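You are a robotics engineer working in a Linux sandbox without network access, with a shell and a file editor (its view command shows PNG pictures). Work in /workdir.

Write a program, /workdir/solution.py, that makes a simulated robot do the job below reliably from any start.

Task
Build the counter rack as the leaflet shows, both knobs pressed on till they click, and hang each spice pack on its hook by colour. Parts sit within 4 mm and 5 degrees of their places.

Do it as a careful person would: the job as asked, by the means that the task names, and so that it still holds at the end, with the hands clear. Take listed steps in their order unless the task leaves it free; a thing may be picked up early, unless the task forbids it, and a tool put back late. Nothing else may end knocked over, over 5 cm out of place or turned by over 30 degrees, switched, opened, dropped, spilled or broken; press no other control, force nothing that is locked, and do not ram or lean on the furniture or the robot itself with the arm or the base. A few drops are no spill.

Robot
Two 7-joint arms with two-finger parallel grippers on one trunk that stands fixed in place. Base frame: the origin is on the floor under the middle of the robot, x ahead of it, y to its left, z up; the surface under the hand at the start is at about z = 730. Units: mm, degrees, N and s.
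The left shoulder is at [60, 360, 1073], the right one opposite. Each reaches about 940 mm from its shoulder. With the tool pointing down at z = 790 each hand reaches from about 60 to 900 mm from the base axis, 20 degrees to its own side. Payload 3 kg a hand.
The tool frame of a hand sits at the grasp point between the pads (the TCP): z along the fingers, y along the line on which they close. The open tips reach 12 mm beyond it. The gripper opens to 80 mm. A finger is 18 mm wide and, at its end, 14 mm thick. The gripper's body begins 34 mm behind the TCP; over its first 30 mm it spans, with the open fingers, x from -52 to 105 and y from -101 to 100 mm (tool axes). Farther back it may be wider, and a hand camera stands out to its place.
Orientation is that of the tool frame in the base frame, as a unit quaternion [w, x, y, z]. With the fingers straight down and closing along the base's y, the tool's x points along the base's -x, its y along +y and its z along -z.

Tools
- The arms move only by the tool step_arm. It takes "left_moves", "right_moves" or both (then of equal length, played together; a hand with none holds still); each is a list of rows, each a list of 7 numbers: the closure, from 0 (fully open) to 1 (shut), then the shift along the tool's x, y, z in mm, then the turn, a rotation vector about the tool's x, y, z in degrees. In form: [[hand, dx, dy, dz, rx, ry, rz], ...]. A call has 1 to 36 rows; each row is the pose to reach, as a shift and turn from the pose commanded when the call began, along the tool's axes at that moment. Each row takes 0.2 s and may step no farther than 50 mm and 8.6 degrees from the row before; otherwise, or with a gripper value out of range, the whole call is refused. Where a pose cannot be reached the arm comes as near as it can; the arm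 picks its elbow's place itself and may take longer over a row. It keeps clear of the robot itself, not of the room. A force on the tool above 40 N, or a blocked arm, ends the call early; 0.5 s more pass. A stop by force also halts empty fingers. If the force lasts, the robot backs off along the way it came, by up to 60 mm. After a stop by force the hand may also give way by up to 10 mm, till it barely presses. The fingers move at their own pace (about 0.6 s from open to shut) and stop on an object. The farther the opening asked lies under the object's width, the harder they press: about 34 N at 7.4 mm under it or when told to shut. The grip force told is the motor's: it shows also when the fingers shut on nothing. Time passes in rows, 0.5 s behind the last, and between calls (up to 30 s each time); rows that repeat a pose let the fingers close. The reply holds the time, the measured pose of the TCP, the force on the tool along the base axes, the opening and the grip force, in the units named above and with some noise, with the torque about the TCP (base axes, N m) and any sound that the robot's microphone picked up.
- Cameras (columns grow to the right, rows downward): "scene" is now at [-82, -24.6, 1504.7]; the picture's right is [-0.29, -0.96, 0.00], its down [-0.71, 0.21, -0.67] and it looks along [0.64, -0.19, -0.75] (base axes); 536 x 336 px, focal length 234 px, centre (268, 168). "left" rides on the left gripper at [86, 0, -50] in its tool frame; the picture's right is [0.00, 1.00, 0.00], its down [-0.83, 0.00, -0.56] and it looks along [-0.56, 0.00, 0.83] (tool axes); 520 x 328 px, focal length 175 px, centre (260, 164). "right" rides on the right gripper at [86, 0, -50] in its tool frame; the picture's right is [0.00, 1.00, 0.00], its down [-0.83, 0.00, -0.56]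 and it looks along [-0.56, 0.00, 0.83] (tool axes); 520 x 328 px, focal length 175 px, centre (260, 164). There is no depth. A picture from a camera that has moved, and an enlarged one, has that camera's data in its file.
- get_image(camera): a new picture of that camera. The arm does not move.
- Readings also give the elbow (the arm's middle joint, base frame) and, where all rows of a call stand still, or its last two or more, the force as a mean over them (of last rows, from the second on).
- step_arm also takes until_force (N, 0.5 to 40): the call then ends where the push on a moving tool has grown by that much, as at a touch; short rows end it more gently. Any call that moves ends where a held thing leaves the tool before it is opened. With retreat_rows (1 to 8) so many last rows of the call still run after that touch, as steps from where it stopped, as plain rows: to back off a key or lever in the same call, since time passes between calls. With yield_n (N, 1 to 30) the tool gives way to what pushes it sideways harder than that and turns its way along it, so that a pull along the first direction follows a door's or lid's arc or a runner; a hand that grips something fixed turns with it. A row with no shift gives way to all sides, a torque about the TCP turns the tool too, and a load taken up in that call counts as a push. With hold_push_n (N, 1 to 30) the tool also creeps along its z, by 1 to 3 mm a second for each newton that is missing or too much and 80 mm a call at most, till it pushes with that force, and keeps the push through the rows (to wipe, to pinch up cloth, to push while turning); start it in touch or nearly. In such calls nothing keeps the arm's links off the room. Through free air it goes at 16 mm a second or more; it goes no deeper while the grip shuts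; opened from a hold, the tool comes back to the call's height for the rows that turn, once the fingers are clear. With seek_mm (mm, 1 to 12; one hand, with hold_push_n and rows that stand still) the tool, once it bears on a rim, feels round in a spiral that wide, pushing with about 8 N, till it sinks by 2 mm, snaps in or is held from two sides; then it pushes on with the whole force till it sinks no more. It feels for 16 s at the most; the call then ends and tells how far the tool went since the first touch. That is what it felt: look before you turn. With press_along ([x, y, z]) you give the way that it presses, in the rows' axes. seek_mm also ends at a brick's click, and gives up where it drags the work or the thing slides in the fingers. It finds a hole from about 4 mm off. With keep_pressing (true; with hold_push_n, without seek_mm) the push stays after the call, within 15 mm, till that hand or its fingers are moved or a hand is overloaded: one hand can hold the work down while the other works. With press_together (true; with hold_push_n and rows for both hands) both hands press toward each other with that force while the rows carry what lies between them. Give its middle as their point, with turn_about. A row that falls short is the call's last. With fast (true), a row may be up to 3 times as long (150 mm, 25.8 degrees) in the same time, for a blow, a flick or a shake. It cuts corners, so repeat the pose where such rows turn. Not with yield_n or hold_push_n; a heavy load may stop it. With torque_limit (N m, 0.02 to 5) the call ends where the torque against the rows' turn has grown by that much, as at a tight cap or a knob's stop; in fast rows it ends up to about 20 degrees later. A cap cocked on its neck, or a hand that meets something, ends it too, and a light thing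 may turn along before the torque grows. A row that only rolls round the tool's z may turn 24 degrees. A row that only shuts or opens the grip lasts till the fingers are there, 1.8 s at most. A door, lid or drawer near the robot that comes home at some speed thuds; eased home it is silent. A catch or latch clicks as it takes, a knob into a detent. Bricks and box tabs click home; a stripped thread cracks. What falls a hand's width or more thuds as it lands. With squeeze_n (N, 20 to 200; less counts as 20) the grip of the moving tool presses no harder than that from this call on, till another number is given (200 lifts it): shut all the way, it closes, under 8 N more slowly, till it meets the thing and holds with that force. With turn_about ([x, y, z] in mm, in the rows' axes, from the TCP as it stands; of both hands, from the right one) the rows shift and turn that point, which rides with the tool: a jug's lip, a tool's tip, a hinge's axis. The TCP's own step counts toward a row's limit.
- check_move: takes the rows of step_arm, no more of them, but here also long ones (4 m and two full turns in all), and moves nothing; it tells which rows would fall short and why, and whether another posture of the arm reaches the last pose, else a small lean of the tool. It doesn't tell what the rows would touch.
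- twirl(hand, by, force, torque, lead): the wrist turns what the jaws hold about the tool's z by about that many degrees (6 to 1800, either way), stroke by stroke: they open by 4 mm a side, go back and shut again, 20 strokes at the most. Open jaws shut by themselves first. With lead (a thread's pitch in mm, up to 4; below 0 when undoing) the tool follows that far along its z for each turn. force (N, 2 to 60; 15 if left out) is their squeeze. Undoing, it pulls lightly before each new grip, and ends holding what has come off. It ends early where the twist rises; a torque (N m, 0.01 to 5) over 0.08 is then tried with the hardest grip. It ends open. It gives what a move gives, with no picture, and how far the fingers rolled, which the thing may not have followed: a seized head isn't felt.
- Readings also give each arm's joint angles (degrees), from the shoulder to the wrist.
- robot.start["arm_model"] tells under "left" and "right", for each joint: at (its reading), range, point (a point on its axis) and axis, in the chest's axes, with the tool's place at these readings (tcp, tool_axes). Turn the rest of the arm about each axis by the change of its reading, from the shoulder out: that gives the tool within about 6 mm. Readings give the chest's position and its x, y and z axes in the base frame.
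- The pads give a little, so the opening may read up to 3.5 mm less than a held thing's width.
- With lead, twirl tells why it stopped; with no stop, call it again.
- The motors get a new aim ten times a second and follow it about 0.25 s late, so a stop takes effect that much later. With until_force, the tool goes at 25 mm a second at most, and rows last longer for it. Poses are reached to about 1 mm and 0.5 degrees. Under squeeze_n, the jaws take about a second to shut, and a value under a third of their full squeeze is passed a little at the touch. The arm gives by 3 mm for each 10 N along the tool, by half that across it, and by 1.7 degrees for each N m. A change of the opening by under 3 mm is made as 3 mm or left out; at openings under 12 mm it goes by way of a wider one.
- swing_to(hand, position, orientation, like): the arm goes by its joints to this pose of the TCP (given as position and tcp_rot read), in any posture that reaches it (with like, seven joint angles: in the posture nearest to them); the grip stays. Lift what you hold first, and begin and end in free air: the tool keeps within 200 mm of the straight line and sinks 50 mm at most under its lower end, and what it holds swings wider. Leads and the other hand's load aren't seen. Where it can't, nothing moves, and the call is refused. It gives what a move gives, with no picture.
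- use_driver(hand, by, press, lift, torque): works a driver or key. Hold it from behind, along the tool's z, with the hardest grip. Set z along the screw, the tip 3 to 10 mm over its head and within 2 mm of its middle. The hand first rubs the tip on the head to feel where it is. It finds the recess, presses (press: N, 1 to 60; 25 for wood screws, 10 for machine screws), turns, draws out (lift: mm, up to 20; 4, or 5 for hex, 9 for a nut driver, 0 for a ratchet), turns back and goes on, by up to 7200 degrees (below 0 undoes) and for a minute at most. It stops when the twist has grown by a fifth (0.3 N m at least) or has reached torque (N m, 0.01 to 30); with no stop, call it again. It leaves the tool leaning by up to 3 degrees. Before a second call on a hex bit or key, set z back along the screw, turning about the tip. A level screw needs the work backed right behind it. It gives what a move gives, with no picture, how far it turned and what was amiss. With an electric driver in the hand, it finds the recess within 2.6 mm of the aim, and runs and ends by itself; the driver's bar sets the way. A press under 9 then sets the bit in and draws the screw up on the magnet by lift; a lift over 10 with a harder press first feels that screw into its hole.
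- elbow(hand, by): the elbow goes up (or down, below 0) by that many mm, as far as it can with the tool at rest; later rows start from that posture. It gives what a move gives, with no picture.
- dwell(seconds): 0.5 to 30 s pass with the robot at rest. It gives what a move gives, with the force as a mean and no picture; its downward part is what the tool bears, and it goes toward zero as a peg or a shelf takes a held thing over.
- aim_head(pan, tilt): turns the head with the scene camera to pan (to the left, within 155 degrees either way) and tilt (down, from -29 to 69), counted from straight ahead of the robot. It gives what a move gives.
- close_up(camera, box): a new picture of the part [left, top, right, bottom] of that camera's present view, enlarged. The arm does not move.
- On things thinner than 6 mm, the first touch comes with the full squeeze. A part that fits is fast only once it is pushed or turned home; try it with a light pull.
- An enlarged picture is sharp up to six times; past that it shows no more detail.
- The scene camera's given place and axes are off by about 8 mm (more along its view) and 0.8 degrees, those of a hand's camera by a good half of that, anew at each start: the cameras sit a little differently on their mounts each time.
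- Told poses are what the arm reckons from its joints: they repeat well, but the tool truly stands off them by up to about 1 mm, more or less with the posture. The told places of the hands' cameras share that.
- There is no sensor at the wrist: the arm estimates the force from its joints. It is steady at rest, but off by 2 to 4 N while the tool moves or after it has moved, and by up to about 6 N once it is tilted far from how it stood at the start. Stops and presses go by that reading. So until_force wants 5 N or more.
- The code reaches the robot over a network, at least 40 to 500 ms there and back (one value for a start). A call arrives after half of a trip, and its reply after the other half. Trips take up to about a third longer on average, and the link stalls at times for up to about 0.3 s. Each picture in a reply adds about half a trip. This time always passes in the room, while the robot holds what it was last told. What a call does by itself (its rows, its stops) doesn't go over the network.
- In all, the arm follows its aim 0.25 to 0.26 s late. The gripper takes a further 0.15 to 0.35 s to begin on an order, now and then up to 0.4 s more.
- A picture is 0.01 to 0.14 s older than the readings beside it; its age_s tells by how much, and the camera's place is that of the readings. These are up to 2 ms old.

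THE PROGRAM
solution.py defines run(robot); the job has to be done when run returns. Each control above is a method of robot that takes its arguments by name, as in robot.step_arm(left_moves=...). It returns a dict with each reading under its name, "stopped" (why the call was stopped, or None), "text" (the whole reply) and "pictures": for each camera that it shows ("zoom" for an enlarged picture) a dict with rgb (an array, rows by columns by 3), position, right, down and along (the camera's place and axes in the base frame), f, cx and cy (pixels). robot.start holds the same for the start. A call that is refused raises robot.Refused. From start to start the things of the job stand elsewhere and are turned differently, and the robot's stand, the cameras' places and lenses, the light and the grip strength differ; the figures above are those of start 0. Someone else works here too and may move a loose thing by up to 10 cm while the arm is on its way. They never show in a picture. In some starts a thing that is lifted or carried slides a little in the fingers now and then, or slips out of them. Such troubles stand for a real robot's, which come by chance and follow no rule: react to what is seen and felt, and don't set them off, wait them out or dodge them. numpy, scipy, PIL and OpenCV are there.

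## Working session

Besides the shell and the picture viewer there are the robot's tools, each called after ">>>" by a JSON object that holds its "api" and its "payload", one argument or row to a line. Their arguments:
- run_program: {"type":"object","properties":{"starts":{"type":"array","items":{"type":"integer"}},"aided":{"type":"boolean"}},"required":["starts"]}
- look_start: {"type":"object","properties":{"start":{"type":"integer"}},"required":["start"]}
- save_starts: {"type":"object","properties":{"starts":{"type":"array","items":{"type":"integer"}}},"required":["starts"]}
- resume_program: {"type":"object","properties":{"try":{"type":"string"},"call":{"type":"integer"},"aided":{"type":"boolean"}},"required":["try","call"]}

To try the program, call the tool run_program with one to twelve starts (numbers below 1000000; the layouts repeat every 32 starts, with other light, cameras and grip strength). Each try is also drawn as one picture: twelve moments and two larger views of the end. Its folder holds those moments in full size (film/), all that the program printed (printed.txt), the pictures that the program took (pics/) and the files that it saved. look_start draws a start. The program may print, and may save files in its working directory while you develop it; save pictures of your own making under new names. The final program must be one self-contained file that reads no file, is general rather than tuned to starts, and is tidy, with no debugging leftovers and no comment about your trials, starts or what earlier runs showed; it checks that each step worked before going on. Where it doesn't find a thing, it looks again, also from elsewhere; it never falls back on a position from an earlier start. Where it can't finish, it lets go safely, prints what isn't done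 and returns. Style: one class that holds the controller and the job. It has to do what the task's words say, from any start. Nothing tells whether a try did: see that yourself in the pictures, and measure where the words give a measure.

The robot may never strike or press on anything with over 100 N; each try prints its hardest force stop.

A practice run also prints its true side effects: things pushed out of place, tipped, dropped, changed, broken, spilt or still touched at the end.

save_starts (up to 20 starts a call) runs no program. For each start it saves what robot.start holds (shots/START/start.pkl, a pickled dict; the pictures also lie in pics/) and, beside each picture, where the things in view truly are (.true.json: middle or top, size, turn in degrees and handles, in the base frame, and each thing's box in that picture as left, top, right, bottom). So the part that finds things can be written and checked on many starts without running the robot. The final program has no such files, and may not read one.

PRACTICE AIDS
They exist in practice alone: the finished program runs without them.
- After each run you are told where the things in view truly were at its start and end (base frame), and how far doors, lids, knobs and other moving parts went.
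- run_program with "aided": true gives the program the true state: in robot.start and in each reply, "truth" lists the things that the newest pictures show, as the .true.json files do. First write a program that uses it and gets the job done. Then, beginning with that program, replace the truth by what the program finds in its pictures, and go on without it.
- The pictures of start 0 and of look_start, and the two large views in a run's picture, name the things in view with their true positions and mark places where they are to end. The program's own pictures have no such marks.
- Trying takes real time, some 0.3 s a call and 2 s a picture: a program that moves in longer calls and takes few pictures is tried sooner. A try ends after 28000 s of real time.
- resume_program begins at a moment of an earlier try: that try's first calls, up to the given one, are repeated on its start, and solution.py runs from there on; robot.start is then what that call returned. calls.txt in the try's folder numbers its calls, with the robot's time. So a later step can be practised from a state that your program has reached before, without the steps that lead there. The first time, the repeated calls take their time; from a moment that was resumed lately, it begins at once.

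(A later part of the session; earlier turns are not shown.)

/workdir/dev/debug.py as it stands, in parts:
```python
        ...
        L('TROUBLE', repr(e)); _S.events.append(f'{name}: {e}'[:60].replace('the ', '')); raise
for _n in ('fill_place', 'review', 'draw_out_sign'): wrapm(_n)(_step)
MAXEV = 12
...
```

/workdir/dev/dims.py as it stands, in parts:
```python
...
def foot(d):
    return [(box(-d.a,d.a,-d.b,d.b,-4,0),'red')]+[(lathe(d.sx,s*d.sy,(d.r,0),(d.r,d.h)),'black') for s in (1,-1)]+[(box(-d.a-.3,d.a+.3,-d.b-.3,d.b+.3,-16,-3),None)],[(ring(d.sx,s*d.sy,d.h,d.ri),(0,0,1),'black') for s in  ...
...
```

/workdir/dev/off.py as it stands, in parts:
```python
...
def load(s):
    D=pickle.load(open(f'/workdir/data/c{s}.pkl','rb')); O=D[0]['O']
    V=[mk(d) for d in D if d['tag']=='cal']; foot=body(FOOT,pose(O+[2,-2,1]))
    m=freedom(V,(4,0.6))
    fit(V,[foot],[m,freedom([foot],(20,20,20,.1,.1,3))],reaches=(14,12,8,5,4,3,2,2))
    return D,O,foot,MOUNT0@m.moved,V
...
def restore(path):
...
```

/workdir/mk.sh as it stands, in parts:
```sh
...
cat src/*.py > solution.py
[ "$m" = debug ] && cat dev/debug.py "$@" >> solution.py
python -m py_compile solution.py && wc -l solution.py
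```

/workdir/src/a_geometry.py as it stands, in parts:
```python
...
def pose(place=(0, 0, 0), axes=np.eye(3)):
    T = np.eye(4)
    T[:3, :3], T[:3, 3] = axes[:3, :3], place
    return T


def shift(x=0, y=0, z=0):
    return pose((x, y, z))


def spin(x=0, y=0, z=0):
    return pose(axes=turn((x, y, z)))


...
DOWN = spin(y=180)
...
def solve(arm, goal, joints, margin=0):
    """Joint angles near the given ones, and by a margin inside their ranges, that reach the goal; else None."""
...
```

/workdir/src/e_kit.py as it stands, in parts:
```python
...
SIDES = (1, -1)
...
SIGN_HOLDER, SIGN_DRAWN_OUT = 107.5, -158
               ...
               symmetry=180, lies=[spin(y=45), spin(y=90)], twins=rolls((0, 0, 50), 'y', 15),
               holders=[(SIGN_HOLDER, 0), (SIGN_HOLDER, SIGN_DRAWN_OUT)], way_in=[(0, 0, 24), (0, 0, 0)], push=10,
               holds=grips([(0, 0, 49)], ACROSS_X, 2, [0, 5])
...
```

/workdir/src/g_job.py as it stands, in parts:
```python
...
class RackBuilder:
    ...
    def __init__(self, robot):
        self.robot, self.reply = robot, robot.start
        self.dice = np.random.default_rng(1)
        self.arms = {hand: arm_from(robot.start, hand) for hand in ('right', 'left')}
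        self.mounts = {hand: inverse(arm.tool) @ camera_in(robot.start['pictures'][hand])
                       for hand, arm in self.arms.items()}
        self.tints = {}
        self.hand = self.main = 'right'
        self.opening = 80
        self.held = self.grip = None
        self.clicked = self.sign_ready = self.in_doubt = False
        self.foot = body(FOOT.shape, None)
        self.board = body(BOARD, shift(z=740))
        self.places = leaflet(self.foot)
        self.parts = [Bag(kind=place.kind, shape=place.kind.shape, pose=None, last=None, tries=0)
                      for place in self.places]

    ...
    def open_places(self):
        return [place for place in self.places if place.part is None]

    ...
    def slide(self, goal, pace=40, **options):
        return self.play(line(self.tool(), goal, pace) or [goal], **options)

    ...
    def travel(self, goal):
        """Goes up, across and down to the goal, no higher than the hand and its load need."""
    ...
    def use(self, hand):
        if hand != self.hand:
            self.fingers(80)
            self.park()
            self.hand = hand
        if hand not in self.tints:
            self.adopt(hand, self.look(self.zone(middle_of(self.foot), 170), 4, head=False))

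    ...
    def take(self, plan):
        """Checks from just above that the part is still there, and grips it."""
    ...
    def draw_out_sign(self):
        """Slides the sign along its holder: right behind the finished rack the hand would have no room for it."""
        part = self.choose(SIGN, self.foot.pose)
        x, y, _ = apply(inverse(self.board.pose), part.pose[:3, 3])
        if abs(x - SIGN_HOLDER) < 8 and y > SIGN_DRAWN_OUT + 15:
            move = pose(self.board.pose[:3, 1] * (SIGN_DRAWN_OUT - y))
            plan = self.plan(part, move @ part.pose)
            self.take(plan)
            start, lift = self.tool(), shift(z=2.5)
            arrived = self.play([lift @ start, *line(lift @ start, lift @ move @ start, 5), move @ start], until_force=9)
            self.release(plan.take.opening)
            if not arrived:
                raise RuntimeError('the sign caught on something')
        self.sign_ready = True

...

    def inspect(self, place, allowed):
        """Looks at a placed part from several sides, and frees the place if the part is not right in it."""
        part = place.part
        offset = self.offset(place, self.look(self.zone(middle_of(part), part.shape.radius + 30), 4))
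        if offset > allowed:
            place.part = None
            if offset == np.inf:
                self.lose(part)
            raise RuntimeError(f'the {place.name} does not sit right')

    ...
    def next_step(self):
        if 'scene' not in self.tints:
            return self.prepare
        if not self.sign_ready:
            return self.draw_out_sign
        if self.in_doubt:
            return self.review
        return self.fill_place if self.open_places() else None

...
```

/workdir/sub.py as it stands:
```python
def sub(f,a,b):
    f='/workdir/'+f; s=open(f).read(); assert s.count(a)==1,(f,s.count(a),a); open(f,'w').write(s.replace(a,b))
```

```bash
cd /workdir && python - <<'EOF'
from sub import sub
sub('src/g_job.py', """    def inspect(self, place, allowed):""", """    def straighten(self):
        \"\"\"Eases both posts upright by their knobs: the weight of the packs has drawn them forward in their sockets.\"\"\"
        self.use(self.main)
        self.opening = 0
        for side in SIDES:
            pushing = self.foot.pose @ shift(21.5, 140 * side, 192) @ spin(y=-10) @ DOWN @ shift(9, 0, -12)
            clear = pose(-14 * self.foot.pose[:3, 0]) @ pushing
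            self.travel(clear)
            self.slide(pushing, 1.5, until_force=8)
            self.slide(clear, 1.5)
        self.upright = True

    def inspect(self, place, allowed):""")
sub('src/g_job.py', """        if self.in_doubt:
            return self.review
""", """        if not (self.upright or self.open_places()):
            return self.straighten
        if self.in_doubt:
            return self.review
""")
sub('src/g_job.py', "self.clicked = self.sign_ready = self.in_doubt = False", "self.clicked = self.sign_ready = self.upright = self.in_doubt = False")
sub('src/g_job.py', """        self.take(plan)
        self.in_doubt = True
""", """        self.take(plan)
        self.in_doubt, self.upright = True, False
""")
sub('src/e_kit.py', "(SIGN_HOLDER, SIGN_DRAWN_OUT)], way_in=[(0, 0, 24), (0, 0, 0)]", "(SIGN_HOLDER, SIGN_DRAWN_OUT)], way_in=[(0, 0, 24), (-2, 0, 0)]")
sub('dev/debug.py', "('fill_place', 'review', 'draw_out_sign')", "('fill_place', 'review', 'draw_out_sign', 'straighten')")
EOF
./mk.sh debug
```

```text
1876 solution.py
```

>>> {"api": "run_program", "payload": {
  "starts": [8,15,11,1,2,4]
}}

```text
start 8: the program ran to its end; ended at 902 s after 527 calls; force stops 0; side effects: none; picture: runs/022_start8/film.png
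truly, at the start (base frame, mm): rack post middle [670.0, -115.0, 833.0], turned -90.0 degrees; rack post middle [670.0, -545.0, 833.0], turned -90.0 degrees; hook rail middle [438.0, -261.0, 765.0], turned -83.0 degrees; display hook middle [567.0, -79.0, 748.0], turned -124.0 degrees; pepper pack middle [510.0, -570.0, 802.0], turned -90.0 degrees; display hook middle [435.0, -22.0, 745.0], turned -12.0 degrees; turmeric pack middle [600.0, -570.0, 802.0], turned -90.0 degrees; display hook middle [540.0, -18.0, 745.0], turned -91.0 degrees; chilli pack middle [510.0, -658.0, 802.0], turned -90.0 degrees; display hook middle [492.0, 80.0, 745.0], turned 162.0 degrees; cinnamon pack middle [600.0, -658.0, 802.0], turned -90.0 degrees; card sign middle [705.0, -330.0, 767.0], turned -90.0 degrees; post knob middle [379.0, -66.0, 750.0], turned 171.0 degrees; post knob middle [397.0, -564.0, 750.0], turned -84.0 degrees; counter rack work board middle [555.0, -330.0, 753.0], turned -90.0 degrees; rack foot middle [598.0, -330.0, 763.0], turned -90.0 degrees
truly, at the end (base frame, mm): rack post middle [624.0, -190.0, 837.0], turned 144.0 degrees; rack post middle [625.0, -470.0, 837.0], turned 113.0 degrees; hook rail middle [624.0, -330.0, 921.0], turned -90.0 degrees; display hook middle [595.0, -426.0, 918.0], turned -90.0 degrees; pepper pack middle [590.0, -234.0, 871.0], turned -89.0 degrees; display hook middle [594.0, -298.0, 918.0], turned -90.0 degrees; turmeric pack middle [592.0, -298.0, 871.0], turned -90.0 degrees; display hook middle [594.0, -234.0, 918.0], turned -90.0 degrees; chilli pack middle [592.0, -362.0, 871.0], turned -90.0 degrees; display hook middle [594.0, -362.0, 918.0], turned -90.0 degrees; cinnamon pack middle [591.0, -424.0,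 871.0], turned -90.0 degrees; card sign middle [632.0, -329.0, 948.0], turned -90.0 degrees; post knob middle [624.0, -190.0, 930.0], turned -176.0 degrees
truly, parts that move: kitchen scale tare button slides from 0 (shut) to 2 (open) mm: -0 at the start, -0 to -0 on the way, -0 at the end
The rack is built and the packs hang on it.
1554s cpu 126 laid hook r

start 15: the program ran to its end; ended at 632 s after 317 calls; force stops 1, the hardest at 40 N; side effects: none; picture: runs/022_start15/film.png
truly, at the start (base frame, mm): rack post middle [520.0, -15.0, 833.0], turned -90.0 degrees; rack post middle [520.0, -445.0, 833.0], turned -90.0 degrees; hook rail middle [329.0, -171.0, 757.0], turned -88.0 degrees; display hook middle [431.0, -5.0, 756.0], turned -90.0 degrees; pepper pack middle [360.0, -470.0, 802.0], turned -90.0 degrees; display hook middle [346.0, 50.0, 756.0], turned -90.0 degrees; turmeric pack middle [450.0, -470.0, 802.0], turned -90.0 degrees; display hook middle [467.0, 71.0, 745.0], turned -75.0 degrees; chilli pack middle [360.0, -558.0, 802.0], turned -90.0 degrees; display hook middle [366.0, 177.0, 745.0], turned 173.0 degrees; cinnamon pack middle [450.0, -558.0, 802.0], turned -90.0 degrees; card sign middle [555.0, -230.0, 767.0], turned -90.0 degrees; post knob middle [313.0, 13.0, 750.0], turned 42.0 degrees; counter rack leaflet middle [711.0, -257.0, 863.0], turned -89.0 degrees; rack foot middle [447.0, -230.0, 763.0], turned -90.0 degrees; counter rack work board middle [405.0, -230.0, 753.0], turned -90.0 degrees
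truly, at the end (base frame, mm): rack post middle [453.0, -111.0, 838.0], turned -81.0 degrees; rack post middle [439.0, -391.0, 838.0], turned 76.0 degrees; hook rail middle [449.0, -251.0, 922.0], turned -93.0 degrees; display hook middle [416.0, -24.0, 756.0], turned -94.0 degrees; pepper pack middle [314.0, -483.0, 802.0], turned -94.0 degrees; display hook middle [336.0, 38.0, 756.0], turned -94.0 degrees; turmeric pack middle [403.0, -489.0, 803.0], turned -94.0 degrees; display hook middle [457.0, 51.0, 745.0], turned -78.0 degrees; chilli pack middle [308.0, -571.0, 802.0], turned -94.0 degrees; display hook middle [365.0, 164.0, 745.0], turned 169.0 degrees; cinnamon pack middle [397.0, -576.0, 803.0], turned -94.0 degrees; card sign middle [514.0, -414.0, 768.0], turned -93.0 degrees; post knob middle [457.0, -110.0, 931.0], turned 94.0 degrees; post knob middle [240.0, -379.0, 750.0], turned -99.0 degrees; rack foot middle [416.0, -249.0, 765.0], turned -93.0 degrees; counter rack work board middle [376.0, -246.0, 753.0], turned -94.0 degrees
truly, parts that move: kitchen scale tare button slides from 0 (shut) to 2 (open) mm: -0 at the start, -0 to -0 on the way, -0 at the end
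Traceback (most recent call last):
  File "solution.py", line 1874, in run
    try: s.build()
         ~~~~~~~^^
  File "solution.py", line 1709, in build
    step()
    ~~~~^^
  File "solution.py", line 1757, in <lambda>
    old = getattr(RackBuilder, name); setattr(RackBuilder, name, lambda self, *a, **k: f(old, self, *a, **k))
                                                                                       ~^^^^^^^^^^^^^^^^^^^^
  File "solution.py", line 1853, in _step
    if len(_S.events) > MAXEV: raise KeyError('too many events')
                               ^^^^^^^^^^^^^^^^^^^^^^^^^^^^^^^^^
KeyError: 'too many events'

1147s cpu 143 miss rail; right knob: hand met something; short; short; right knob: arm fell short; short; right knob: arm fell short; short; short; right knob: hand met something; review: left knob does not sit right; review: rail does not sit right; review: left post does not sit right

start 11: the program ran to its end; ended at 865 s after 534 calls; force stops 0; side effects: none; picture: runs/022_start11/film.png
truly, at the start (base frame, mm): rack post middle [620.0, -15.0, 833.0], turned -90.0 degrees; rack post middle [620.0, -445.0, 833.0], turned -90.0 degrees; hook rail middle [334.0, -427.0, 757.0], turned 91.0 degrees; display hook middle [531.0, -5.0, 756.0], turned -90.0 degrees; pepper pack middle [460.0, -470.0, 802.0], turned -90.0 degrees; display hook middle [446.0, 50.0, 756.0], turned -90.0 degrees; turmeric pack middle [550.0, -470.0, 802.0], turned -90.0 degrees; display hook middle [571.0, 76.0, 745.0], turned -96.0 degrees; chilli pack middle [460.0, -558.0, 802.0], turned -90.0 degrees; display hook middle [540.0, 153.0, 745.0], turned 159.0 degrees; cinnamon pack middle [550.0, -558.0, 802.0], turned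 -90.0 degrees; card sign middle [655.0, -230.0, 767.0], turned -90.0 degrees; post knob middle [351.0, -66.0, 750.0], turned 173.0 degrees; post knob middle [439.0, -390.0, 750.0], turned -49.0 degrees; counter rack work board middle [505.0, -230.0, 753.0], turned -90.0 degrees; rack foot middle [548.0, -230.0, 763.0], turned -90.0 degrees
truly, at the end (base frame, mm): rack post middle [575.0, -90.0, 837.0], turned -93.0 degrees; rack post middle [575.0, -370.0, 837.0], turned 73.0 degrees; hook rail middle [575.0, -230.0, 921.0], turned -90.0 degrees; display hook middle [544.0, -134.0, 918.0], turned -90.0 degrees; pepper pack middle [541.0, -135.0, 871.0], turned -89.0 degrees; display hook middle [544.0, -199.0, 918.0], turned -90.0 degrees; turmeric pack middle [541.0, -198.0, 871.0], turned -90.0 degrees; display hook middle [545.0, -263.0, 918.0], turned -90.0 degrees; chilli pack middle [542.0, -263.0, 871.0], turned -90.0 degrees; display hook middle [545.0, -326.0, 918.0], turned -90.0 degrees; cinnamon pack middle [542.0, -326.0, 871.0], turned -90.0 degrees; card sign middle [582.0, -229.0, 948.0], turned -90.0 degrees; post knob middle [574.0, -90.0, 930.0], turned 175.0 degrees; post knob middle [575.0, -370.0, 930.0], turned -11.0 degrees
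truly, parts that move: kitchen scale tare button slides from 0 (shut) to 2 (open) mm: -0 at the start, -0 to -0 on the way, -0 at the end
The rack is built and the packs hang on it.
1542s cpu 134 rail: hand met something; laid rail l; green pack: part slipped out of fingers

start 1: the program ran to its end; ended at 732 s after 454 calls; force stops 0; side effects: none; picture: runs/022_start1/film.png
truly, at the start (base frame, mm): rack post middle [670.0, -65.0, 833.0], turned -90.0 degrees; rack post middle [670.0, -495.0, 833.0], turned -90.0 degrees; hook rail middle [473.0, -260.0, 761.0], turned -95.0 degrees; display hook middle [565.0, -75.0, 745.0], turned -14.0 degrees; pepper pack middle [510.0, -520.0, 802.0], turned -90.0 degrees; display hook middle [497.0, -25.0, 745.0], turned 24.0 degrees; turmeric pack middle [600.0, -520.0, 802.0], turned -90.0 degrees; display hook middle [581.0, 0.0, 756.0], turned -90.0 degrees; chilli pack middle [510.0, -608.0, 802.0], turned -90.0 degrees; display hook middle [434.0, 61.0, 745.0], turned 163.0 degrees; cinnamon pack middle [600.0, -608.0, 802.0], turned -90.0 degrees; card sign middle [705.0, -280.0, 767.0], turned -90.0 degrees; post knob middle [397.0, -173.0, 750.0], turned 152.0 degrees; post knob middle [409.0, -476.0, 750.0], turned -84.0 degrees; counter rack work board middle [555.0, -280.0, 753.0], turned -90.0 degrees; rack foot middle [598.0, -280.0, 763.0], turned -90.0 degrees
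truly, at the end (base frame, mm): rack post middle [624.0, -140.0, 837.0], turned 40.0 degrees; rack post middle [624.0, -420.0, 837.0], turned 74.0 degrees; hook rail middle [624.0, -280.0, 921.0], turned -90.0 degrees; display hook middle [594.0, -248.0, 918.0], turned -90.0 degrees; pepper pack middle [590.0, -184.0, 871.0], turned -90.0 degrees; display hook middle [594.0, -312.0, 918.0], turned -90.0 degrees; turmeric pack middle [590.0, -249.0, 871.0], turned -90.0 degrees; display hook middle [594.0, -185.0, 918.0], turned -90.0 degrees; chilli pack middle [589.0, -313.0, 871.0], turned -90.0 degrees; display hook middle [594.0, -376.0, 918.0], turned -90.0 degrees; cinnamon pack middle [591.0, -376.0, 871.0], turned -90.0 degrees; card sign middle [631.0, -280.0, 948.0], turned -90.0 degrees; post knob middle [624.0, -140.0, 930.0], turned 165.0 degrees; post knob middle [624.0, -420.0, 930.0], turned 17.0 degrees
truly, parts that move: kitchen scale tare button slides from 0 (shut) to 2 (open) mm: -0 at the start, -0 to -0 on the way, -0 at the end
The rack is built and the packs hang on it.
1403s cpu 115

start 2: the program ran to its end; ended at 739 s after 481 calls; force stops 0; side effects: none; picture: runs/022_start2/film.png
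truly, at the start (base frame, mm): rack post middle [670.0, -115.0, 833.0], turned -90.0 degrees; rack post middle [670.0, -545.0, 833.0], turned -90.0 degrees; hook rail middle [473.0, -369.0, 760.0], turned -95.0 degrees; display hook middle [581.0, -105.0, 756.0], turned -90.0 degrees; pepper pack middle [510.0, -570.0, 802.0], turned -90.0 degrees; display hook middle [496.0, -50.0, 756.0], turned -90.0 degrees; turmeric pack middle [600.0, -570.0, 802.0], turned -90.0 degrees; display hook middle [555.0, 4.0, 745.0], turned 178.0 degrees; chilli pack middle [510.0, -658.0, 802.0], turned -90.0 degrees; display hook middle [464.0, 50.0, 745.0], turned -155.0 degrees; cinnamon pack middle [600.0, -658.0, 802.0], turned -90.0 degrees; card sign middle [705.0, -330.0, 767.0], turned -90.0 degrees; post knob middle [455.0, -144.0, 750.0], turned -22.0 degrees; post knob middle [385.0, -615.0, 750.0], turned -43.0 degrees; counter rack work board middle [555.0, -330.0, 753.0], turned -90.0 degrees; rack foot middle [598.0, -330.0, 763.0], turned -90.0 degrees
truly, at the end (base frame, mm): rack post middle [625.0, -190.0, 837.0], turned 88.0 degrees; rack post middle [624.0, -470.0, 837.0], turned 56.0 degrees; hook rail middle [625.0, -330.0, 921.0], turned -90.0 degrees; display hook middle [595.0, -233.0, 918.0], turned -90.0 degrees; pepper pack middle [591.0, -234.0, 871.0], turned -90.0 degrees; display hook middle [595.0, -298.0, 918.0], turned -90.0 degrees; turmeric pack middle [593.0, -300.0, 871.0], turned -91.0 degrees; display hook middle [595.0, -362.0, 918.0], turned -90.0 degrees; chilli pack middle [593.0, -362.0, 871.0], turned -90.0 degrees; display hook middle [595.0, -426.0, 918.0], turned -90.0 degrees; cinnamon pack middle [591.0, -426.0, 871.0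], turned -90.0 degrees; card sign middle [631.0, -330.0, 948.0], turned -90.0 degrees; post knob middle [624.0, -190.0, 930.0], turned 21.0 degrees; post knob middle [624.0, -470.0, 930.0], turned 49.0 degrees
truly, parts that move: kitchen scale tare button slides from 0 (shut) to 2 (open) mm: -0 at the start, -0 to -0 on the way, -0 at the end
The rack is built and the packs hang on it.
1378s cpu 112 rail: part slipped out of fingers

start 4: the program ran to its end; ended at 703 s after 468 calls; force stops 0; side effects: none; picture: runs/022_start4/film.png
truly, at the start (base frame, mm): rack post middle [670.0, -65.0, 833.0], turned -90.0 degrees; rack post middle [670.0, -495.0, 833.0], turned -90.0 degrees; hook rail middle [476.0, -213.0, 761.0], turned -104.0 degrees; display hook middle [581.0, -55.0, 756.0], turned -90.0 degrees; pepper pack middle [510.0, -520.0, 802.0], turned -90.0 degrees; display hook middle [600.0, 37.0, 745.0], turned 102.0 degrees; turmeric pack middle [600.0, -520.0, 802.0], turned -90.0 degrees; display hook middle [581.0, 0.0, 756.0], turned -90.0 degrees; chilli pack middle [510.0, -608.0, 802.0], turned -90.0 degrees; display hook middle [592.0, 133.0, 745.0], turned 106.0 degrees; cinnamon pack middle [600.0, -608.0, 802.0], turned -90.0 degrees; card sign middle [705.0, -280.0, 767.0], turned -90.0 degrees; post knob middle [397.0, -51.0, 750.0], turned -156.0 degrees; post knob middle [440.0, -502.0, 750.0], turned -34.0 degrees; counter rack work board middle [555.0, -280.0, 753.0], turned -90.0 degrees; rack foot middle [598.0, -280.0, 763.0], turned -90.0 degrees
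truly, at the end (base frame, mm): rack post middle [625.0, -140.0, 837.0], turned -11.0 degrees; rack post middle [625.0, -420.0, 837.0], turned 41.0 degrees; hook rail middle [624.0, -280.0, 921.0], turned -90.0 degrees; display hook middle [594.0, -184.0, 918.0], turned -90.0 degrees; pepper pack middle [591.0, -184.0, 871.0], turned -90.0 degrees; display hook middle [594.0, -312.0, 918.0], turned -90.0 degrees; turmeric pack middle [592.0, -248.0, 871.0], turned -90.0 degrees; display hook middle [594.0, -248.0, 918.0], turned -90.0 degrees; chilli pack middle [591.0, -311.0, 871.0], turned -90.0 degrees; display hook middle [594.0, -376.0, 918.0], turned -90.0 degrees; cinnamon pack middle [592.0, -376.0, 871.0], turned -90.0 degrees; card sign middle [632.0, -280.0, 948.0], turned -90.0 degrees; post knob middle [625.0, -140.0, 930.0], turned -111.0 degrees; post knob middle [624.0, -420.0, 930.0], turned 50.0 degrees
truly, parts that move: kitchen scale tare button slides from 0 (shut) to 2 (open) mm: -0 at the start, -0 to -0 on the way, -0 at the end
The rack is built and the packs hang on it.
1355s cpu 113
```

```bash
cd /workdir && sed -n '/===== rail/,$p' runs/022_start15/log.txt | cut -c1-330 | head -90
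```

```text
 443 c116 ===== rail
 455 c121   search rail 0.83 [-119.9  59.2  15.7][ 2.4 -0.2 -0.1]
 455 c121 locate d016 rail
 456 c121 plan seat 109 0.7s right w 28 [-118.7   31.3   15.4] y92 l[-15.  -1.] 46 45 -> [ 27.5 -27.9 179.7] y90 l[-15.   0.] 38 34
 463 c124   measure d017 0.69 [] 2 free [-0.3 -0.1  0.   0.   0.1  0.1] base 
 469 c127   grip 27.5 [-2.1, 3.8, 1.6] [  5.  18.  20. 158. -62.  23.  -7.]
 482 c130   measure d018 0.90 [90, 90, 90] 2 hand [ 0.5  0.2  0.  -0.3  0.1  0.1] base [-0.9  0.1 -0.2 -0.  -0.1 -0.1]
 490 c134   measure d019 0.90 [89, 89, 90] 2 hand [ 0.  -0.   0.   0.4 -0.   0.1] base [-0.7  0.1 -0.5  0.   0.1  0. ]
 501 c137     step_arm  stopped in row 18 (right hand): the force on the tool changed by as mu  [-2.5, 1.2, 2.0] [ 28.3 -26.5 183.7] y90 l[-15.   0.]
 501 c137   press False 10.0 from [-0.3 -0.7 33.1] to [1.3 0.8 4.5] [-2.5, 1.2, 2.0]
 508 c140   measure d020 0.90 [90, 90, 90] 2 hand [-1.3  0.   4.6  0.2  0.4  0.1] base [-1.   0.2 -0.3  0.   0.  -0. ]
 517 c146   measure d021 0.89 [89, 89, 89] 2 hand [ 0.   0.  -0.1 -0.1  0.  -0. ] base [-0.9  0.4 -0.2  0.  -0.  -0. ]
 527 c147     step_arm  stopped in row 21 (right hand): the force on the tool changed by as mu  [-1.8, 1.1, 2.2] [ 28.4 -27.2 183.6] y90 l[-14.   0.]
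 527 c147   press True 11.0 from [ 0.   0.3 33.2] to [ 1.5 -0.1 -0.7] [-1.8, 1.1, 2.2]
 534 c151   measure d022 0.89 [] 2 free [-0.6  0.2  0.1 -0.1 -0.1 -0.2] base [-1.1  0.4 -0.3  0.  -0.  -0. ]
 534 c151   offset rail 0.28 [ 1.   0.  -0.4 -0.   0.1  0.1]
 534 c151 ===== left knob
 545 c156   search knob 0.92 [-134.4 242.3  -0.8][-3.9 0.3 -0. ]
 545 c156 locate d023 knob
 547 c156 plan seat 36 2.4s right w 20 [-134.3  242.3   16.7] y75 l[-0.  0.] 38 14 -> [ 27.3 140.3 198.4] y124 l[-0. -0.] 30 17
 558 c158   measure d024 0.95 [] 1 free [-0.7  0.8 -0.1  0.4 -0.2  2.5] base 
 564 c161   grip 19.1 [-0.7, 0.7, 2.2] [ 54.  25.   1. 144.  -2.  10. -20.]
 575 c164   measure d025 0.90 [90, 88, 88] 2 hand [ 0.5  0.2  1.  -0.5 -0.1  0. ] base [-0.6  0.3 -0.3  0.1  0.5  0.1]
 586 c169   measure d026 0.89 [87, 88, 89] 2 hand [ 0.   0.   0.1  0.3 -0.5  1.1] base [-0.9  0.4 -0.2 -0.   0.4  0.1]
 603 c171     step_arm   : snap [-4.1, -0.8, 22.3] [ 28.4 142.6 197.9] y124 l[ 0. -0.]
 605 c172   press True 26.0 from [-0.4  0.5 13.8] to [ 1.9  1.5 -1.4] [-3.6, -0.6, 23.9]
 614 c176   measure d027 0.95 [] 2 free [-0.7 -1.3  0.2  2.3  1.1  2. ] base [ 0.5  0.9 -0.1 -0.1  0.4  0. ]
 614 c176   offset left knob 0.58 [ 0.  -0.3 -1.3  0.7  2.8 -0. ]
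 614 c176 ===== right knob
 626 c181   search knob 0.92 [-173.8 -140.6  -1.1][144.1  0.1  0.3]
 626 c181 locate d028 knob
 642 c181 plan seat 164 14.8s left w 20 [-175.8 -140.7   16.1] y-175 l[  1. -15.] 38 20 -> [  26.7 -138.   198.2] y109 l[-14.  -5.] 30 48
 676 c186     step_arm  stopped in row 20 (left hand): the arm was blocked; the commanded pose  [-0.5, 1.2, -1.4] [218.8 550.7 335.1] y-65 l[ 5. -0.]
 676 c186 TROUBLE RuntimeError('the hand met something')
 677 c187     step_arm  stopped in row 2 (left hand): the arm was blocked (hand on something o  [-0.5, -0.9, -0.1] [216.9 550.2 334.8] y-65 l[5. 1.]
 677 c187 ===== review
 701 c197   measure d029 0.93 [] 4 free [ 0.9  0.5  0.4 -3.1 -0.8 -0.9] base [ 0.2  0.4  0.3 -0.1  0.   0. ]
 701 c197   offset left knob 0.32 [ 0.4  0.4 -1.2 -0.3 -0.2  0.1]
 701 c197 ===== right knob
 712 c202   search knob 0.91 [-172.4 -140.9  -1.3][150.3 -0.2  0. ]
 712 c202 locate d030 knob
 734 c202 plan seat 163 18.5s left w 20 [-174.4 -141.1   15.9] y-174 l[  2. -15.] 38 20 -> [  26.7 -138.   198.2] y109 l[-14.  -5.] 30 48
 786 c215     travel [-484.1  100.4  331.3] y-12 l[ -4. -20.] [377.7  50.1] [ 77.  30. -11.  83.  12.  68.  95.] [108.  -7.  -1. 127. -22.  64. 106.] time_s: 412.1|left_position: [295.9, -304.7, 1034.4]|left_tcp_rot: [-0.048, -0.271, 0.961, -0.012]|left_wrist_force: [-0.7, -0.4, 0.0]|left_wrist_torque: [0.01, -0.05, 0.19]|left_g
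 787 c216 calibrate left 4 [ 1.3 -0.5  0.5 -0.1 -0.1  0.3] [ 447.5 -230.2  740.4    0.     0.    -0.1] [ 10.4 -26.4]
 793 c218     travel [-181.3 -142.    42.4] y-174 l[  2. -15.] [261.1 155.5] [ 77.  30. -11.  82.  12.  68.  95.] [ 78.  60.  -1.  68. -17.  51. -86.] time_s: 415.4|left_position: [296.1, -304.8, 1033.4]|left_tcp_rot: [-0.048, -0.267, 0.962, -0.012]|left_wrist_force: [0.0, -1.5, -0.3]|left_wrist_torque: [0.08, 0.02, 0.25]|left_g
 795 c220   measure d031 0.97 [] 2 free [-0.4 -0.5  0.  -1.2 -1.6 -0.2] base 
 803 c224 TROUBLE RuntimeError('the arm fell short')
 805 c225 ===== right knob
 836 c235   search knob 0.92 [-173.3 -141.8  -0.6][145.1  0.2  0.2]
 836 c235 locate d032 knob
 854 c235 plan seat 163 17.2s left w 20 [-175.3 -142.    16.7] y-170 l[  2. -15.] 38 19 -> [  26.7 -138.   198.2] y109 l[-14.  -5.] 30 48
 896 c241     travel [-182.4 -143.1   43.2] y-170 l[  2. -15.] [116.4  12.6] [ 40.  64.  49.  70. -62.  71. -62.] [ 78.  61.  -1.  67. -17.  53. -82.] time_s: 484.9|left_position: [351.3, -331.6, 849.7]|left_tcp_rot: [-0.013, 0.974, 0.193, 0.122]|left_wrist_force: [0.4, 0.8, 0.1]|left_wrist_torque: [-0.2, 0.12, -0.01]|left_grip_
 898 c243   measure d033 0.97 [] 2 free [ 0.2  0.1 -0.  -0.4 -0.5  0.1] base 
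 904 c247 TROUBLE RuntimeError('the arm fell short')
 906 c248 ===== right knob
 916 c251     travel [-158.7  930.   330. ] y55 l[-0. -0.] [1061.3  169.9] [ 54.  83.  35.  22. -51.  83. -66.] [-56. -24.  -0. 143.   0.  60.  -1.] time_s: 496.1|left_position: [487.9, -315.5, 833.9]|left_tcp_rot: [-0.032, 0.916, 0.378, 0.131]|left_wrist_force: [0.3, 0.0, -1.0]|left_wrist_torque: [-0.04, 0.21, 0.09]|left_grip_w
 936 c257     travel [-42.4 -68.  294.2] y-152 l[ 4. -7.] [187.5  77.3] [  -5.  -42.  -15.  163.  -18.   52. -138.] [   9.  -38.    0.  162.    4.   49. -201.] time_s: 504.0|left_position: [487.6, -315.7, 834.1]|left_tcp_rot: [-0.033, 0.916, 0.378, 0.131]|left_wrist_force: [-0.8, 0.9, 1.3]|left_wrist_torque: [-0.09, 0.08, 0.05]|
 937 c258   search knob 0.92 [-173.7 -140.9  -1.3][155.  -0.4 -0. ]
 937 c258 locate d034 knob
 953 c258 plan seat 163 15.8s left w 20 [-175.7 -140.9   15.9] y178 l[ -0. -15.] 38 20 -> [  26.7 -138.   198.2] y109 l[-14.  -5.] 30 48
1000 c262     step_arm  stopped in row 5 (left hand): the force on the tool passed its limit a  [0.7, 0.5, 0.3] [ -60.6 -144.3   82.9] y-151 l[  3. -14.]
1000 c262 TROUBLE RuntimeError('the hand met something')
1004 c263 ===== review
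1041 c274   measure d035 0.37 [] 4 free [-6.1 -1.2 -4.1 -2.6  1.4  0.7] base [ 0.6 -0.1  0.7  0.2 -0.2 -0.3]
1041 c274   offset left knob inf [ 0.  -0.3 -1.3  0.7  2.8 -0. ]
1063 c282   measure d036 0.20 [] 4 free [-1.4 -6.7  7.  -1.8  3.4 -3.8] base [ 1.  -1.5  1.2 -0.   0.1 -0. ]
1063 c282   offset left knob inf [ 0.  -0.3 -1.3  0.7  2.8 -0. ]
1063 c282   lose knob [ 26.9 140.5 179.6][-55.  2.8  0.7]
1063 c282 TROUBLE RuntimeError('the left knob does not sit right')
1065 c283 ===== review
1092 c292   measure d037 0.28 [] 4 free [ 0.7  1.   0.3 -2.5 -1.1 -0.9] base [-0.7  0.9 -0.5 -0.  -0.   0.2]
1092 c292   offset rail inf [ 1.   0.  -0.4 -0.   0.1  0.1]
1107 c299   measure d038 0.31 [] 4 free [ 2.9  1.5 -1.7  0.3 -0.2  0.3] base [-1.4 -1.9  0.4 -0.1  0.1 -0. ]
1107 c299   offset rail inf [ 1.   0.  -0.4 -0.   0.1  0.1]
1107 c299   lose rail [ 28.5  0. 179.6][ 0.1 0.1 -0. ]
1107 c299 TROUBLE RuntimeError('the rail does not sit right')
1110 c300 ===== review
1133 c309   measure d039 0.26 [] 4 free [ 0.8  0.5 -0.7 -0.5  0.8 -0. ] base [-0.4 -0.6  0.1 -0.  -0.  -0. ]
1133 c309   offset left post inf [ 0.1 -0.1 -0.1  0.1  0.1 -0.4]
1145 c316   measure d040 0.21 [] 4 free [-3.  -2.4 -1.1 -2.2  1.3  0.1] base [-0.3 -3.3 -0.3  0.  -0.  -0.1]
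1145 c316   offset left post inf [ 0.1 -0.1 -0.1  0.1  0.1 -0.4]
1145 c316   lose post [ 27.6 140.  3.9][170.6  0.1  0.1]
1145 c316 TROUBLE RuntimeError('the left post does not sit right')
1147 c317 ===== review
```

View /workdir/runs/022_start15/film.png

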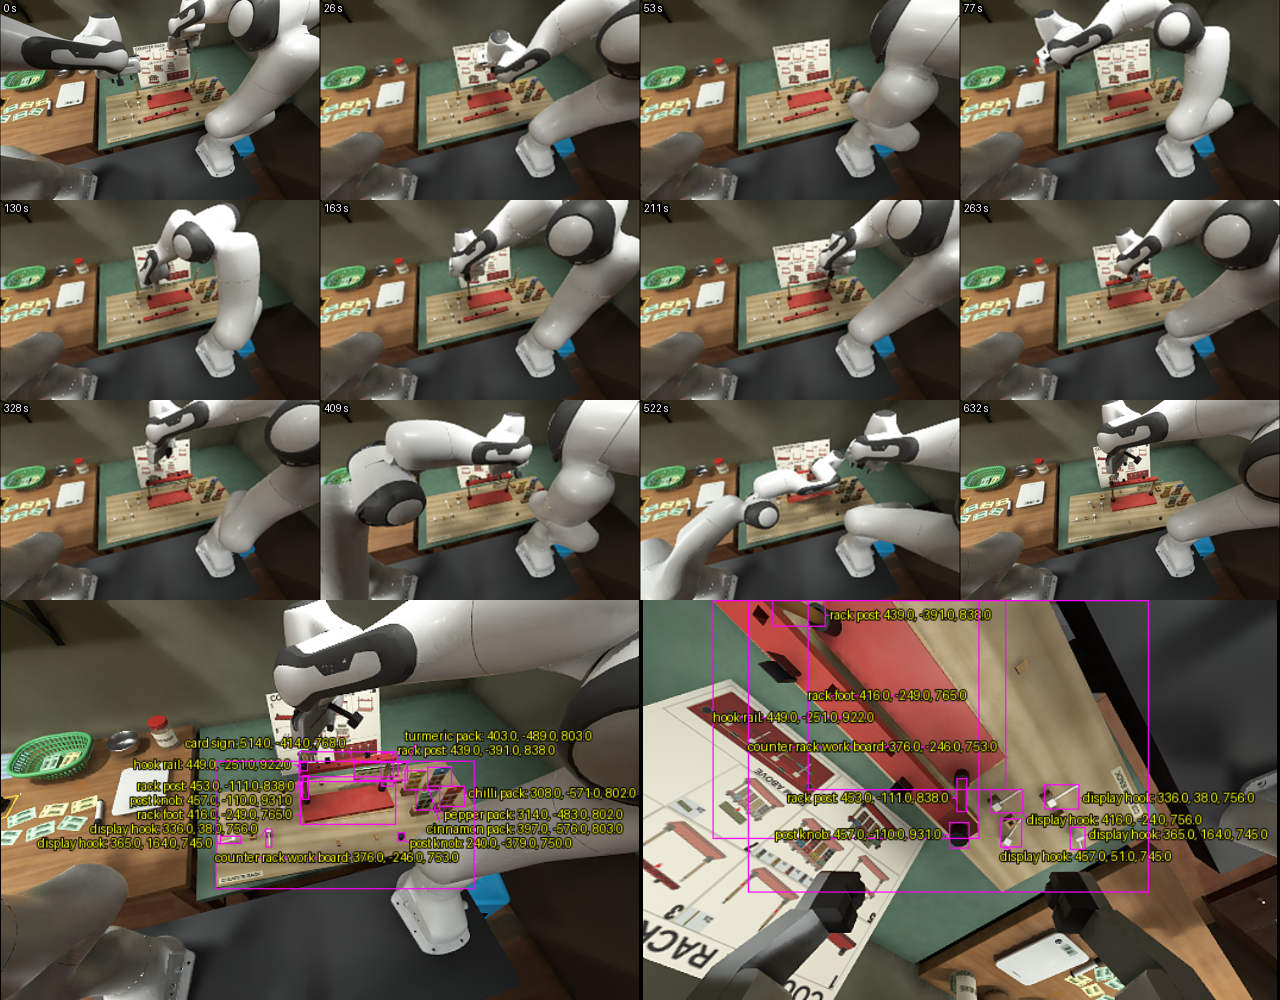

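```bash
cd /workdir && sed -n '/^def arm_from/,$p' src/a_geometry.py; python - <<'EOF'
import json,glob,pickle,numpy as np
d=pickle.load(open('shots/0/start.pkl','rb')); print([ (j['range']) for j in d['arm_model']['right']['joints']] if 'joints' in d['arm_model']['right'] else d['arm_model']['right'].keys())
for s in range(20):
    T={}
    for f in glob.glob(f'shots/{s}/**/*.true.json',recursive=True):
        t=json.load(open(f)); t=t if isinstance(t,list) else t.get('things',t)
        for x in t:
            if x['name'] in('post knob','hook rail','rack foot'): T[(x['name'],tuple(x['centre']))]=1
    print(s,*[f"{n[-4:]} {c[0]:.0f},{c[1]:.0f} r{np.hypot(c[0]-60,c[1]+360):.0f};" for n,c in sorted(T)])
EOF
grep -n "blocked" runs/022_start15/calls.txt | head -3
```

```text
def arm_from(start, hand):
    model = start['arm_model'][hand]
    chest = pose(start['chest position'], np.array(start['chest axes']).T)
    limits = np.array(model['range'], float)
    return Bag(at=np.array(model['at']), low=limits[:, 0], high=limits[:, 1],
               points=apply(chest, model['point']), axes=unit(np.array(model['axis']) @ chest[:3, :3].T),
               tool=tool_in(start, hand), side=np.sign(model['axis'][0][2]))


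def tool_in(reply, hand):
    w, x, y, z = reply[hand + '_tcp_rot']
    return pose(reply[hand + '_position'], Rotation.from_quat([x, y, z, w]).as_matrix())


def chain(arm, joints):
    """The tool's pose, and a point and the axis of each joint, at these joint angles."""
    R, t, points, axes = np.eye(3), np.zeros(3), [], []
    for point, axis, change in zip(arm.points, arm.axes, joints - arm.at):
        points.append(R @ point + t)
        axes.append(R @ axis)
        R = R @ turn(axis * change)
        t = points[-1] - R @ point
    return pose(t, R) @ arm.tool, np.array(points), np.array(axes)


def solve(arm, goal, joints, margin=0):
    """Joint angles near the given ones, and by a margin inside their ranges, that reach the goal; else None."""
    joints, low, high = np.array(joints, float), arm.low + margin, arm.high - margin
    ease, middle = np.array([1, 1, 0.35, 1, 1, 1, 1]), (low[6] + high[6]) / 2
    for _ in range(25):
        tool, points, axes = chain(arm, joints)
        error = np.r_[(goal[:3, 3] - tool[:3, 3]) / 300, np.radians(turn_of(goal[:3, :3] @ tool[:3, :3].T))]
        if length(error) < 0.003:
            joints[6] = middle + wrap(joints[6] - middle)
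            return joints if low[6] < joints[6] < high[6] and joints[3] > 38 else None
        J = np.r_[np.cross(axes, tool[:3, 3] - points).T / 300, axes.T] * ease
        step = np.degrees(ease * (J.T @ np.linalg.solve(J @ J.T + 1e-3 * np.eye(6), error)))
        joints += step / max(1, np.abs(step).max() / 30)
        joints[:6] = np.clip(joints, low, high)[:6]
    return None


def posture(arm, goal):
    """Joint angles, elbow up and clear of the limits, that reach the goal; None if there are none."""
    heading = bearing(apply(goal, [0, 0, -200]) - arm.points[0])
    roll = heading - lean_and_yaw(goal)[1]
    return solve(arm, goal, [arm.side * heading, 5, 0, 125, 0, 55, arm.side * roll], margin=7)


dict_keys(['at', 'range', 'point', 'axis', 'slides', 'tcp', 'tool_axes'])
0 rail 396,-280 r345; knob 331,-415 r277; knob 393,-25 r472; foot 548,-280 r495;
1 rail 473,-260 r425; knob 397,-173 r385; knob 409,-476 r368; foot 598,-280 r544;
2 rail 473,-369 r413; knob 385,-615 r413; knob 455,-144 r450; foot 598,-330 r539;
3 rail 396,-280 r345; knob 423,-472 r380; knob 442,-129 r446; foot 548,-280 r495;
4 rail 476,-213 r441; knob 397,-51 r457; knob 440,-502 r406; foot 598,-280 r544;
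5 rail 433,-312 r376; knob 417,-26 r489; knob 435,-485 r395; foot 597,-280 r543;
6 rail 521,-261 r472; knob 456,-414 r400; knob 469,-67 r503; foot 648,-280 r593;
7 rail 376,-287 r324; foot 498,-280 r445;
8 rail 438,-261 r391; knob 379,-66 r434; knob 397,-564 r394; foot 598,-330 r539;
9 rail 396,-280 r345; knob 343,-36 r430; knob 377,-463 r333; foot 548,-280 r495;
10 rail 539,-348 r479; knob 457,-95 r477; knob 477,-605 r484;
11 rail 334,-427 r282; knob 351,-66 r414; knob 439,-390 r380; foot 548,-230 r505;
12 rail 518,-383 r459; knob 479,-647 r508; knob 502,-165 r483;
13 rail 540,-304 r483; knob 454,-70 r489; knob 463,-382 r404; foot 647,-280 r592;
14 rail 448,-292 r394; knob 362,-94 r402; knob 366,-536 r353; foot 548,-280 r495;
15 rail 329,-171 r329; knob 313,13 r451; foot 447,-230 r408;
16 rail 346,-280 r297; knob 305,-483 r274; knob 378,-96 r413; foot 497,-280 r444;
17 rail 431,-307 r375; knob 384,-509 r357; knob 425,-115 r440; foot 598,-330 r539;
18 rail 396,-230 r360; knob 329,-483 r296; knob 437,-99 r459; foot 547,-230 r504;
19 rail 384,-281 r333; knob 428,-470 r384; knob 461,-208 r429; foot 598,-330 r539;
```

```bash
cd /workdir && for s in 0 7; do sed -n '/===== right knob/,/===== hook 1/p' runs/016_start$s/log.txt | grep -E "plan|grip|TROUBLE|travel" | cut -c1-200; done; sed -n '/===== rail/,/===== left knob/p' runs/022_start11/log.txt | grep -E "plan|grip|TROUBLE|travel|stopped" | cut -c1-220; cd dev; cat > t19.py <<'EOF'
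from off import *
s=restore('../runs/022_start15/state_176.pkl'); arm=s.arms['right']; print(arm.low,arm.high)
for r in (280,250,214,190):
  for lean in (0,15,30,40):
    tool=pose((60+r,-360,757))@spin(y=lean)@DOWN; out=[]
    for j5 in (0,60,120,155):
        j=solve(arm,tool,[0,5,0,150,j5,20,-j5*.0],margin=2)
        out.append('-' if j is None else str(j.round()))
    print(r,lean,*out)
EOF
python t19.py
```

```text
 485 c185     travel [ 63.6 374.3 286.3] y-141 l[ 5. -6.] [0.8 0.2] [   3.   36.   46.   88.  -30.   60. -164.] [  40.   27.   -0.   90.   -0.   55. -180.] 
 490 c188     travel [-49.8 282.2 286.3] y-142 l[ 5. -6.] [0.4 0.3] [ -19.    4.   59.  125.   -6.   45. -174.] [  40.    2.   -0.  125.   -0.   45. -178.] 
 509 c199     travel [-28.2 438.9 286.3] y-162 l[ 2. -8.] [0.6 0.4] [  19.   29.   37.   93.  -25.   59. -134.] [  50.   24.   -0.   95.   -5.   55. -146.] 
 525 c207 plan seat 35 3.0s right w 20 [-153.8  254.5   17. ] y98 l[-0. -0.] 38 12 -> [  27.6 -140.2  198.3] y90 l[0. 0.] 30 18
 535 c213   grip 19.2 [-0.6, -2.7, 1.4] [ 42.  27.   3. 140.  -6.  13. -48.]
 547 c217     travel [ 33.8 178.1 285.9] y122 l[-7. -4.] [2.5 0.2] [-10.   1.  41. 125. -11.  54. -85.] [ 31.   1.  -0. 125. -10.  55. -86.] 
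 551 c219     travel [ 35.8 400.5 285.9] y-129 l[ 6. -5.] [0.9 0.4] [  -1.   31.   54.   99.  -30.   57. -168.] [  45.   20.    0.  101.    1.   52. -187.] 
 554 c222     travel [-59.8 293.3 285.9] y-140 l[ 5. -6.] [1.9 0.5] [ -20.   -9.   64.  132.   11.   44. -184.] [  45.   -4.   -0.  132.   -1.   44. -175.] 
 571 c233     travel [-68.6 298.1 285.9] y129 l[-6. -5.] [2.2 0.6] [  4.   0.  44. 125. -10.  56. -75.] [ 48.   0.  -0. 125.  -9.  56. -76.] 
 574 c235     travel [-59.4 492.8 285.9] y-140 l[ 5. -6.] [1.5 0.6] [  14.   32.   52.   96.  -32.   58. -145.] [  57.   22.   -0.   97.   -3.   53. -161.] 
 583 c240     travel [120.3 517.5 285.9] y-124 l[ 7. -4.] [1.  0.1] [  32.   62.   41.   37.  -35.   80. -181.] [  47.   57.    0.   39.    1.   76. -190.] 
 636 c262 plan seat 158 23.3s right w 20 [-208.3 -147.7   16. ] y35 l[-17.  25.] 38 82 -> [  26.  -143.9  197.2] y-113 l[ 28. -12.] 30 71
 654 c264     travel [-196.5 -139.6   40.7] y35 l[-17.  25.] [0.6 0.1] [-57.  13.  46. 163. -48.  42.   0.] [ -7.   8.  -1. 164. -35.  36.  -9.] 
 659 c269   grip 18.9 [1.7, -0.1, 0.5] [-55.  19.  39. 162. -58.  42.   8.]
 667 c271     travel [  25.8 -143.8  231.2] y-113 l[ 28. -12.] [1.  0.2] [-58.  -7.  42. 142.  48.  50.  64.] [-16.  -5.   1. 143.  43.  47.  67.] 
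 411 c119 plan seat inf 1.6s
 412 c119 plan lay 172 1.3s left w 28 [-213.1 -194.4   15.5] y-89 l[-15.   0.] 46 44 -> [-174.4  361.1   34.8] y-90 l[-8.  0.] 38 33
 428 c122     step_arm  stopped in row 20 (left hand): the arm was blocked (hand on something   [-0.3, 0.7, 0.1] [174.5 575.9 354.2] y-61 l[ 5. -1.]
 428 c122 TROUBLE RuntimeError('the hand met something')
 429 c123     step_arm  stopped in row 3 (left hand): the arm was blocked; the commanded pose   [-0.6, 1.3, 0.2] [174.1 576.4 362.7] y-61 l[ 5. -1.]
 467 c139 plan seat inf 1.6s
 469 c139 plan lay 172 1.7s left w 28 [-212.9 -194.4   15.5] y-89 l[-15.   0.] 46 44 -> [-174.4  361.1   34.8] y-90 l[-8.  0.] 38 33
 524 c160   grip 27.5 [1.8, 2.1, 0.5] [ 69.  76.   2.  46.   6.  44. -23.]
 539 c162     travel [-174.4  361.1   59.8] y-90 l[-8.  0.] [2.5 0.4] [  4.  13.  29. 159.   3.   5. -61.] [ 36.  12.   5. 157.  41.   8. -89.] 
 576 c174 plan seat 57 0.3s right w 28 [-174.   362.9   15.3] y90 l[-15.   0.] 46 24 -> [ 27.5  -2.1 179.7] y-90 l[15. -0.] 38 28
 592 c179   grip 27.5 [-1.3, -1.1, 0.1] [ 70.  42. -11. 107.   0.  45. -30.]
 609 c181     travel [ 27.5  -2.1 232.7] y-90 l[15.  0.] [1.7 0.3] [ 53.   5. -42. 130.  25.  46.  83.] [ 10.   4.   1. 131.  21.  45.  86.] 
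 627 c187     step_arm  stopped in row 20 (right hand): the force on the tool changed by as mu  [0.0, -1.9, 0.5] [ 27.2  -2.  181.1] y-90 l[15. -0.]
[-164.  -99. -164.    6. -164.  -33. -209.] [164.  99. 164. 174. 164. 179. 119.]
280 0 - [  5.  18.  12. 163.  78.  -4. -62.] [ 12.  18.   6. 163.  82.  -2. -64.] [ 13.  18.   5. 163.  82.  -2. -65.]
280 15 [  0.  14.   0. 165.  -0.  17.   0.] [  3.  14.  -2. 165.   2.  17.  -2.] [  4.  14.  -3. 165.   3.  17.  -2.] [  3.  14.  -3. 165.   3.  17.  -2.]
280 30 [  0.  18.   0. 155.  -0.  38.   0.] [  1.  18.  -1. 155.   0.  38.  -0.] [  1.  17.  -1. 155.   1.  38.  -0.] [  1.  18.  -1. 155.   0.  38.  -0.]
280 40 [  0.  22.   0. 148.  -0.  50.   0.] [  1.  22.  -1. 147.   0.  50.  -0.] [  0.  22.  -0. 147.   0.  50.  -0.] [  0.  22.  -0. 147.   0.  50.  -0.]
250 0 - [  8.  19.  11. 160. 111.  -4. -93.] [ 13.  18.   6. 161. 108.  -2. -89.] [ 14.  18.   5. 162. 106.  -2. -87.]
250 15 [  0.  12.   0. 170.  -0.  14.   0.] [  3.  12.  -2. 170.   3.  14.  -2.] [  4.  12.  -3. 170.   4.  14.  -3.] [  4.  12.  -3. 170.   4.  14.  -3.]
250 30 [  0.  15.   0. 160.  -0.  35.   0.] [  1.  15.  -1. 160.   0.  35.  -0.] [  1.  15.  -1. 160.   1.  35.  -1.] [  1.  15.  -1. 160.   0.  35.  -0.]
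250 40 [  0.  20.   0. 153.  -0.  47.   0.] [  1.  20.  -1. 153.   0.  47.  -0.] [  0.  20.  -0. 153.   0.  47.  -0.] [  0.  20.  -0. 153.   0.  47.  -0.]
214 0 - [  16.   18.    2.  161.  131.   -1. -114.] [  19.   18.   -0.  162.  129.    0. -110.] [  19.   18.   -0.  162.  129.    0. -110.]
214 15 - - - -
214 30 [  0.  13.   0. 166.  -0.  31.   0.] [  1.  13.  -1. 166.   0.  31.  -0.] [  1.  13.  -1. 166.   0.  31.  -0.] [  1.  13.  -1. 166.   0.  31.  -0.]
214 40 [  0.  17.   0. 159.  -0.  44.   0.] [  1.  17.  -0. 159.   0.  44.  -0.] [  0.  17.  -0. 159.   0.  44.  -0.] [  0.  17.  -0. 159.   0.  44.  -0.]
190 0 - [  20.   18.   -3.  164.  141.    1. -123.] [  22.   17.   -4.  164.  139.    2. -121.] [  22.   17.   -4.  164.  139.    2. -120.]
190 15 - - - -
190 30 [  0.  12.   0. 170.  -0.  29.   0.] [  1.  12.  -1. 170.   0.  29.  -0.] [  1.  12.  -1. 170.   0.  29.  -0.] [  1.  12.  -1. 170.   0.  29.  -0.]
190 40 [  0.  16.   0. 163.  -0.  41.   0.] [  1.  16.  -0. 163.   0.  41.  -0.] [  0.  16.  -0. 163.   0.  41.  -0.] [  0.  16.  -0. 163.   0.  41.  -0.]
```

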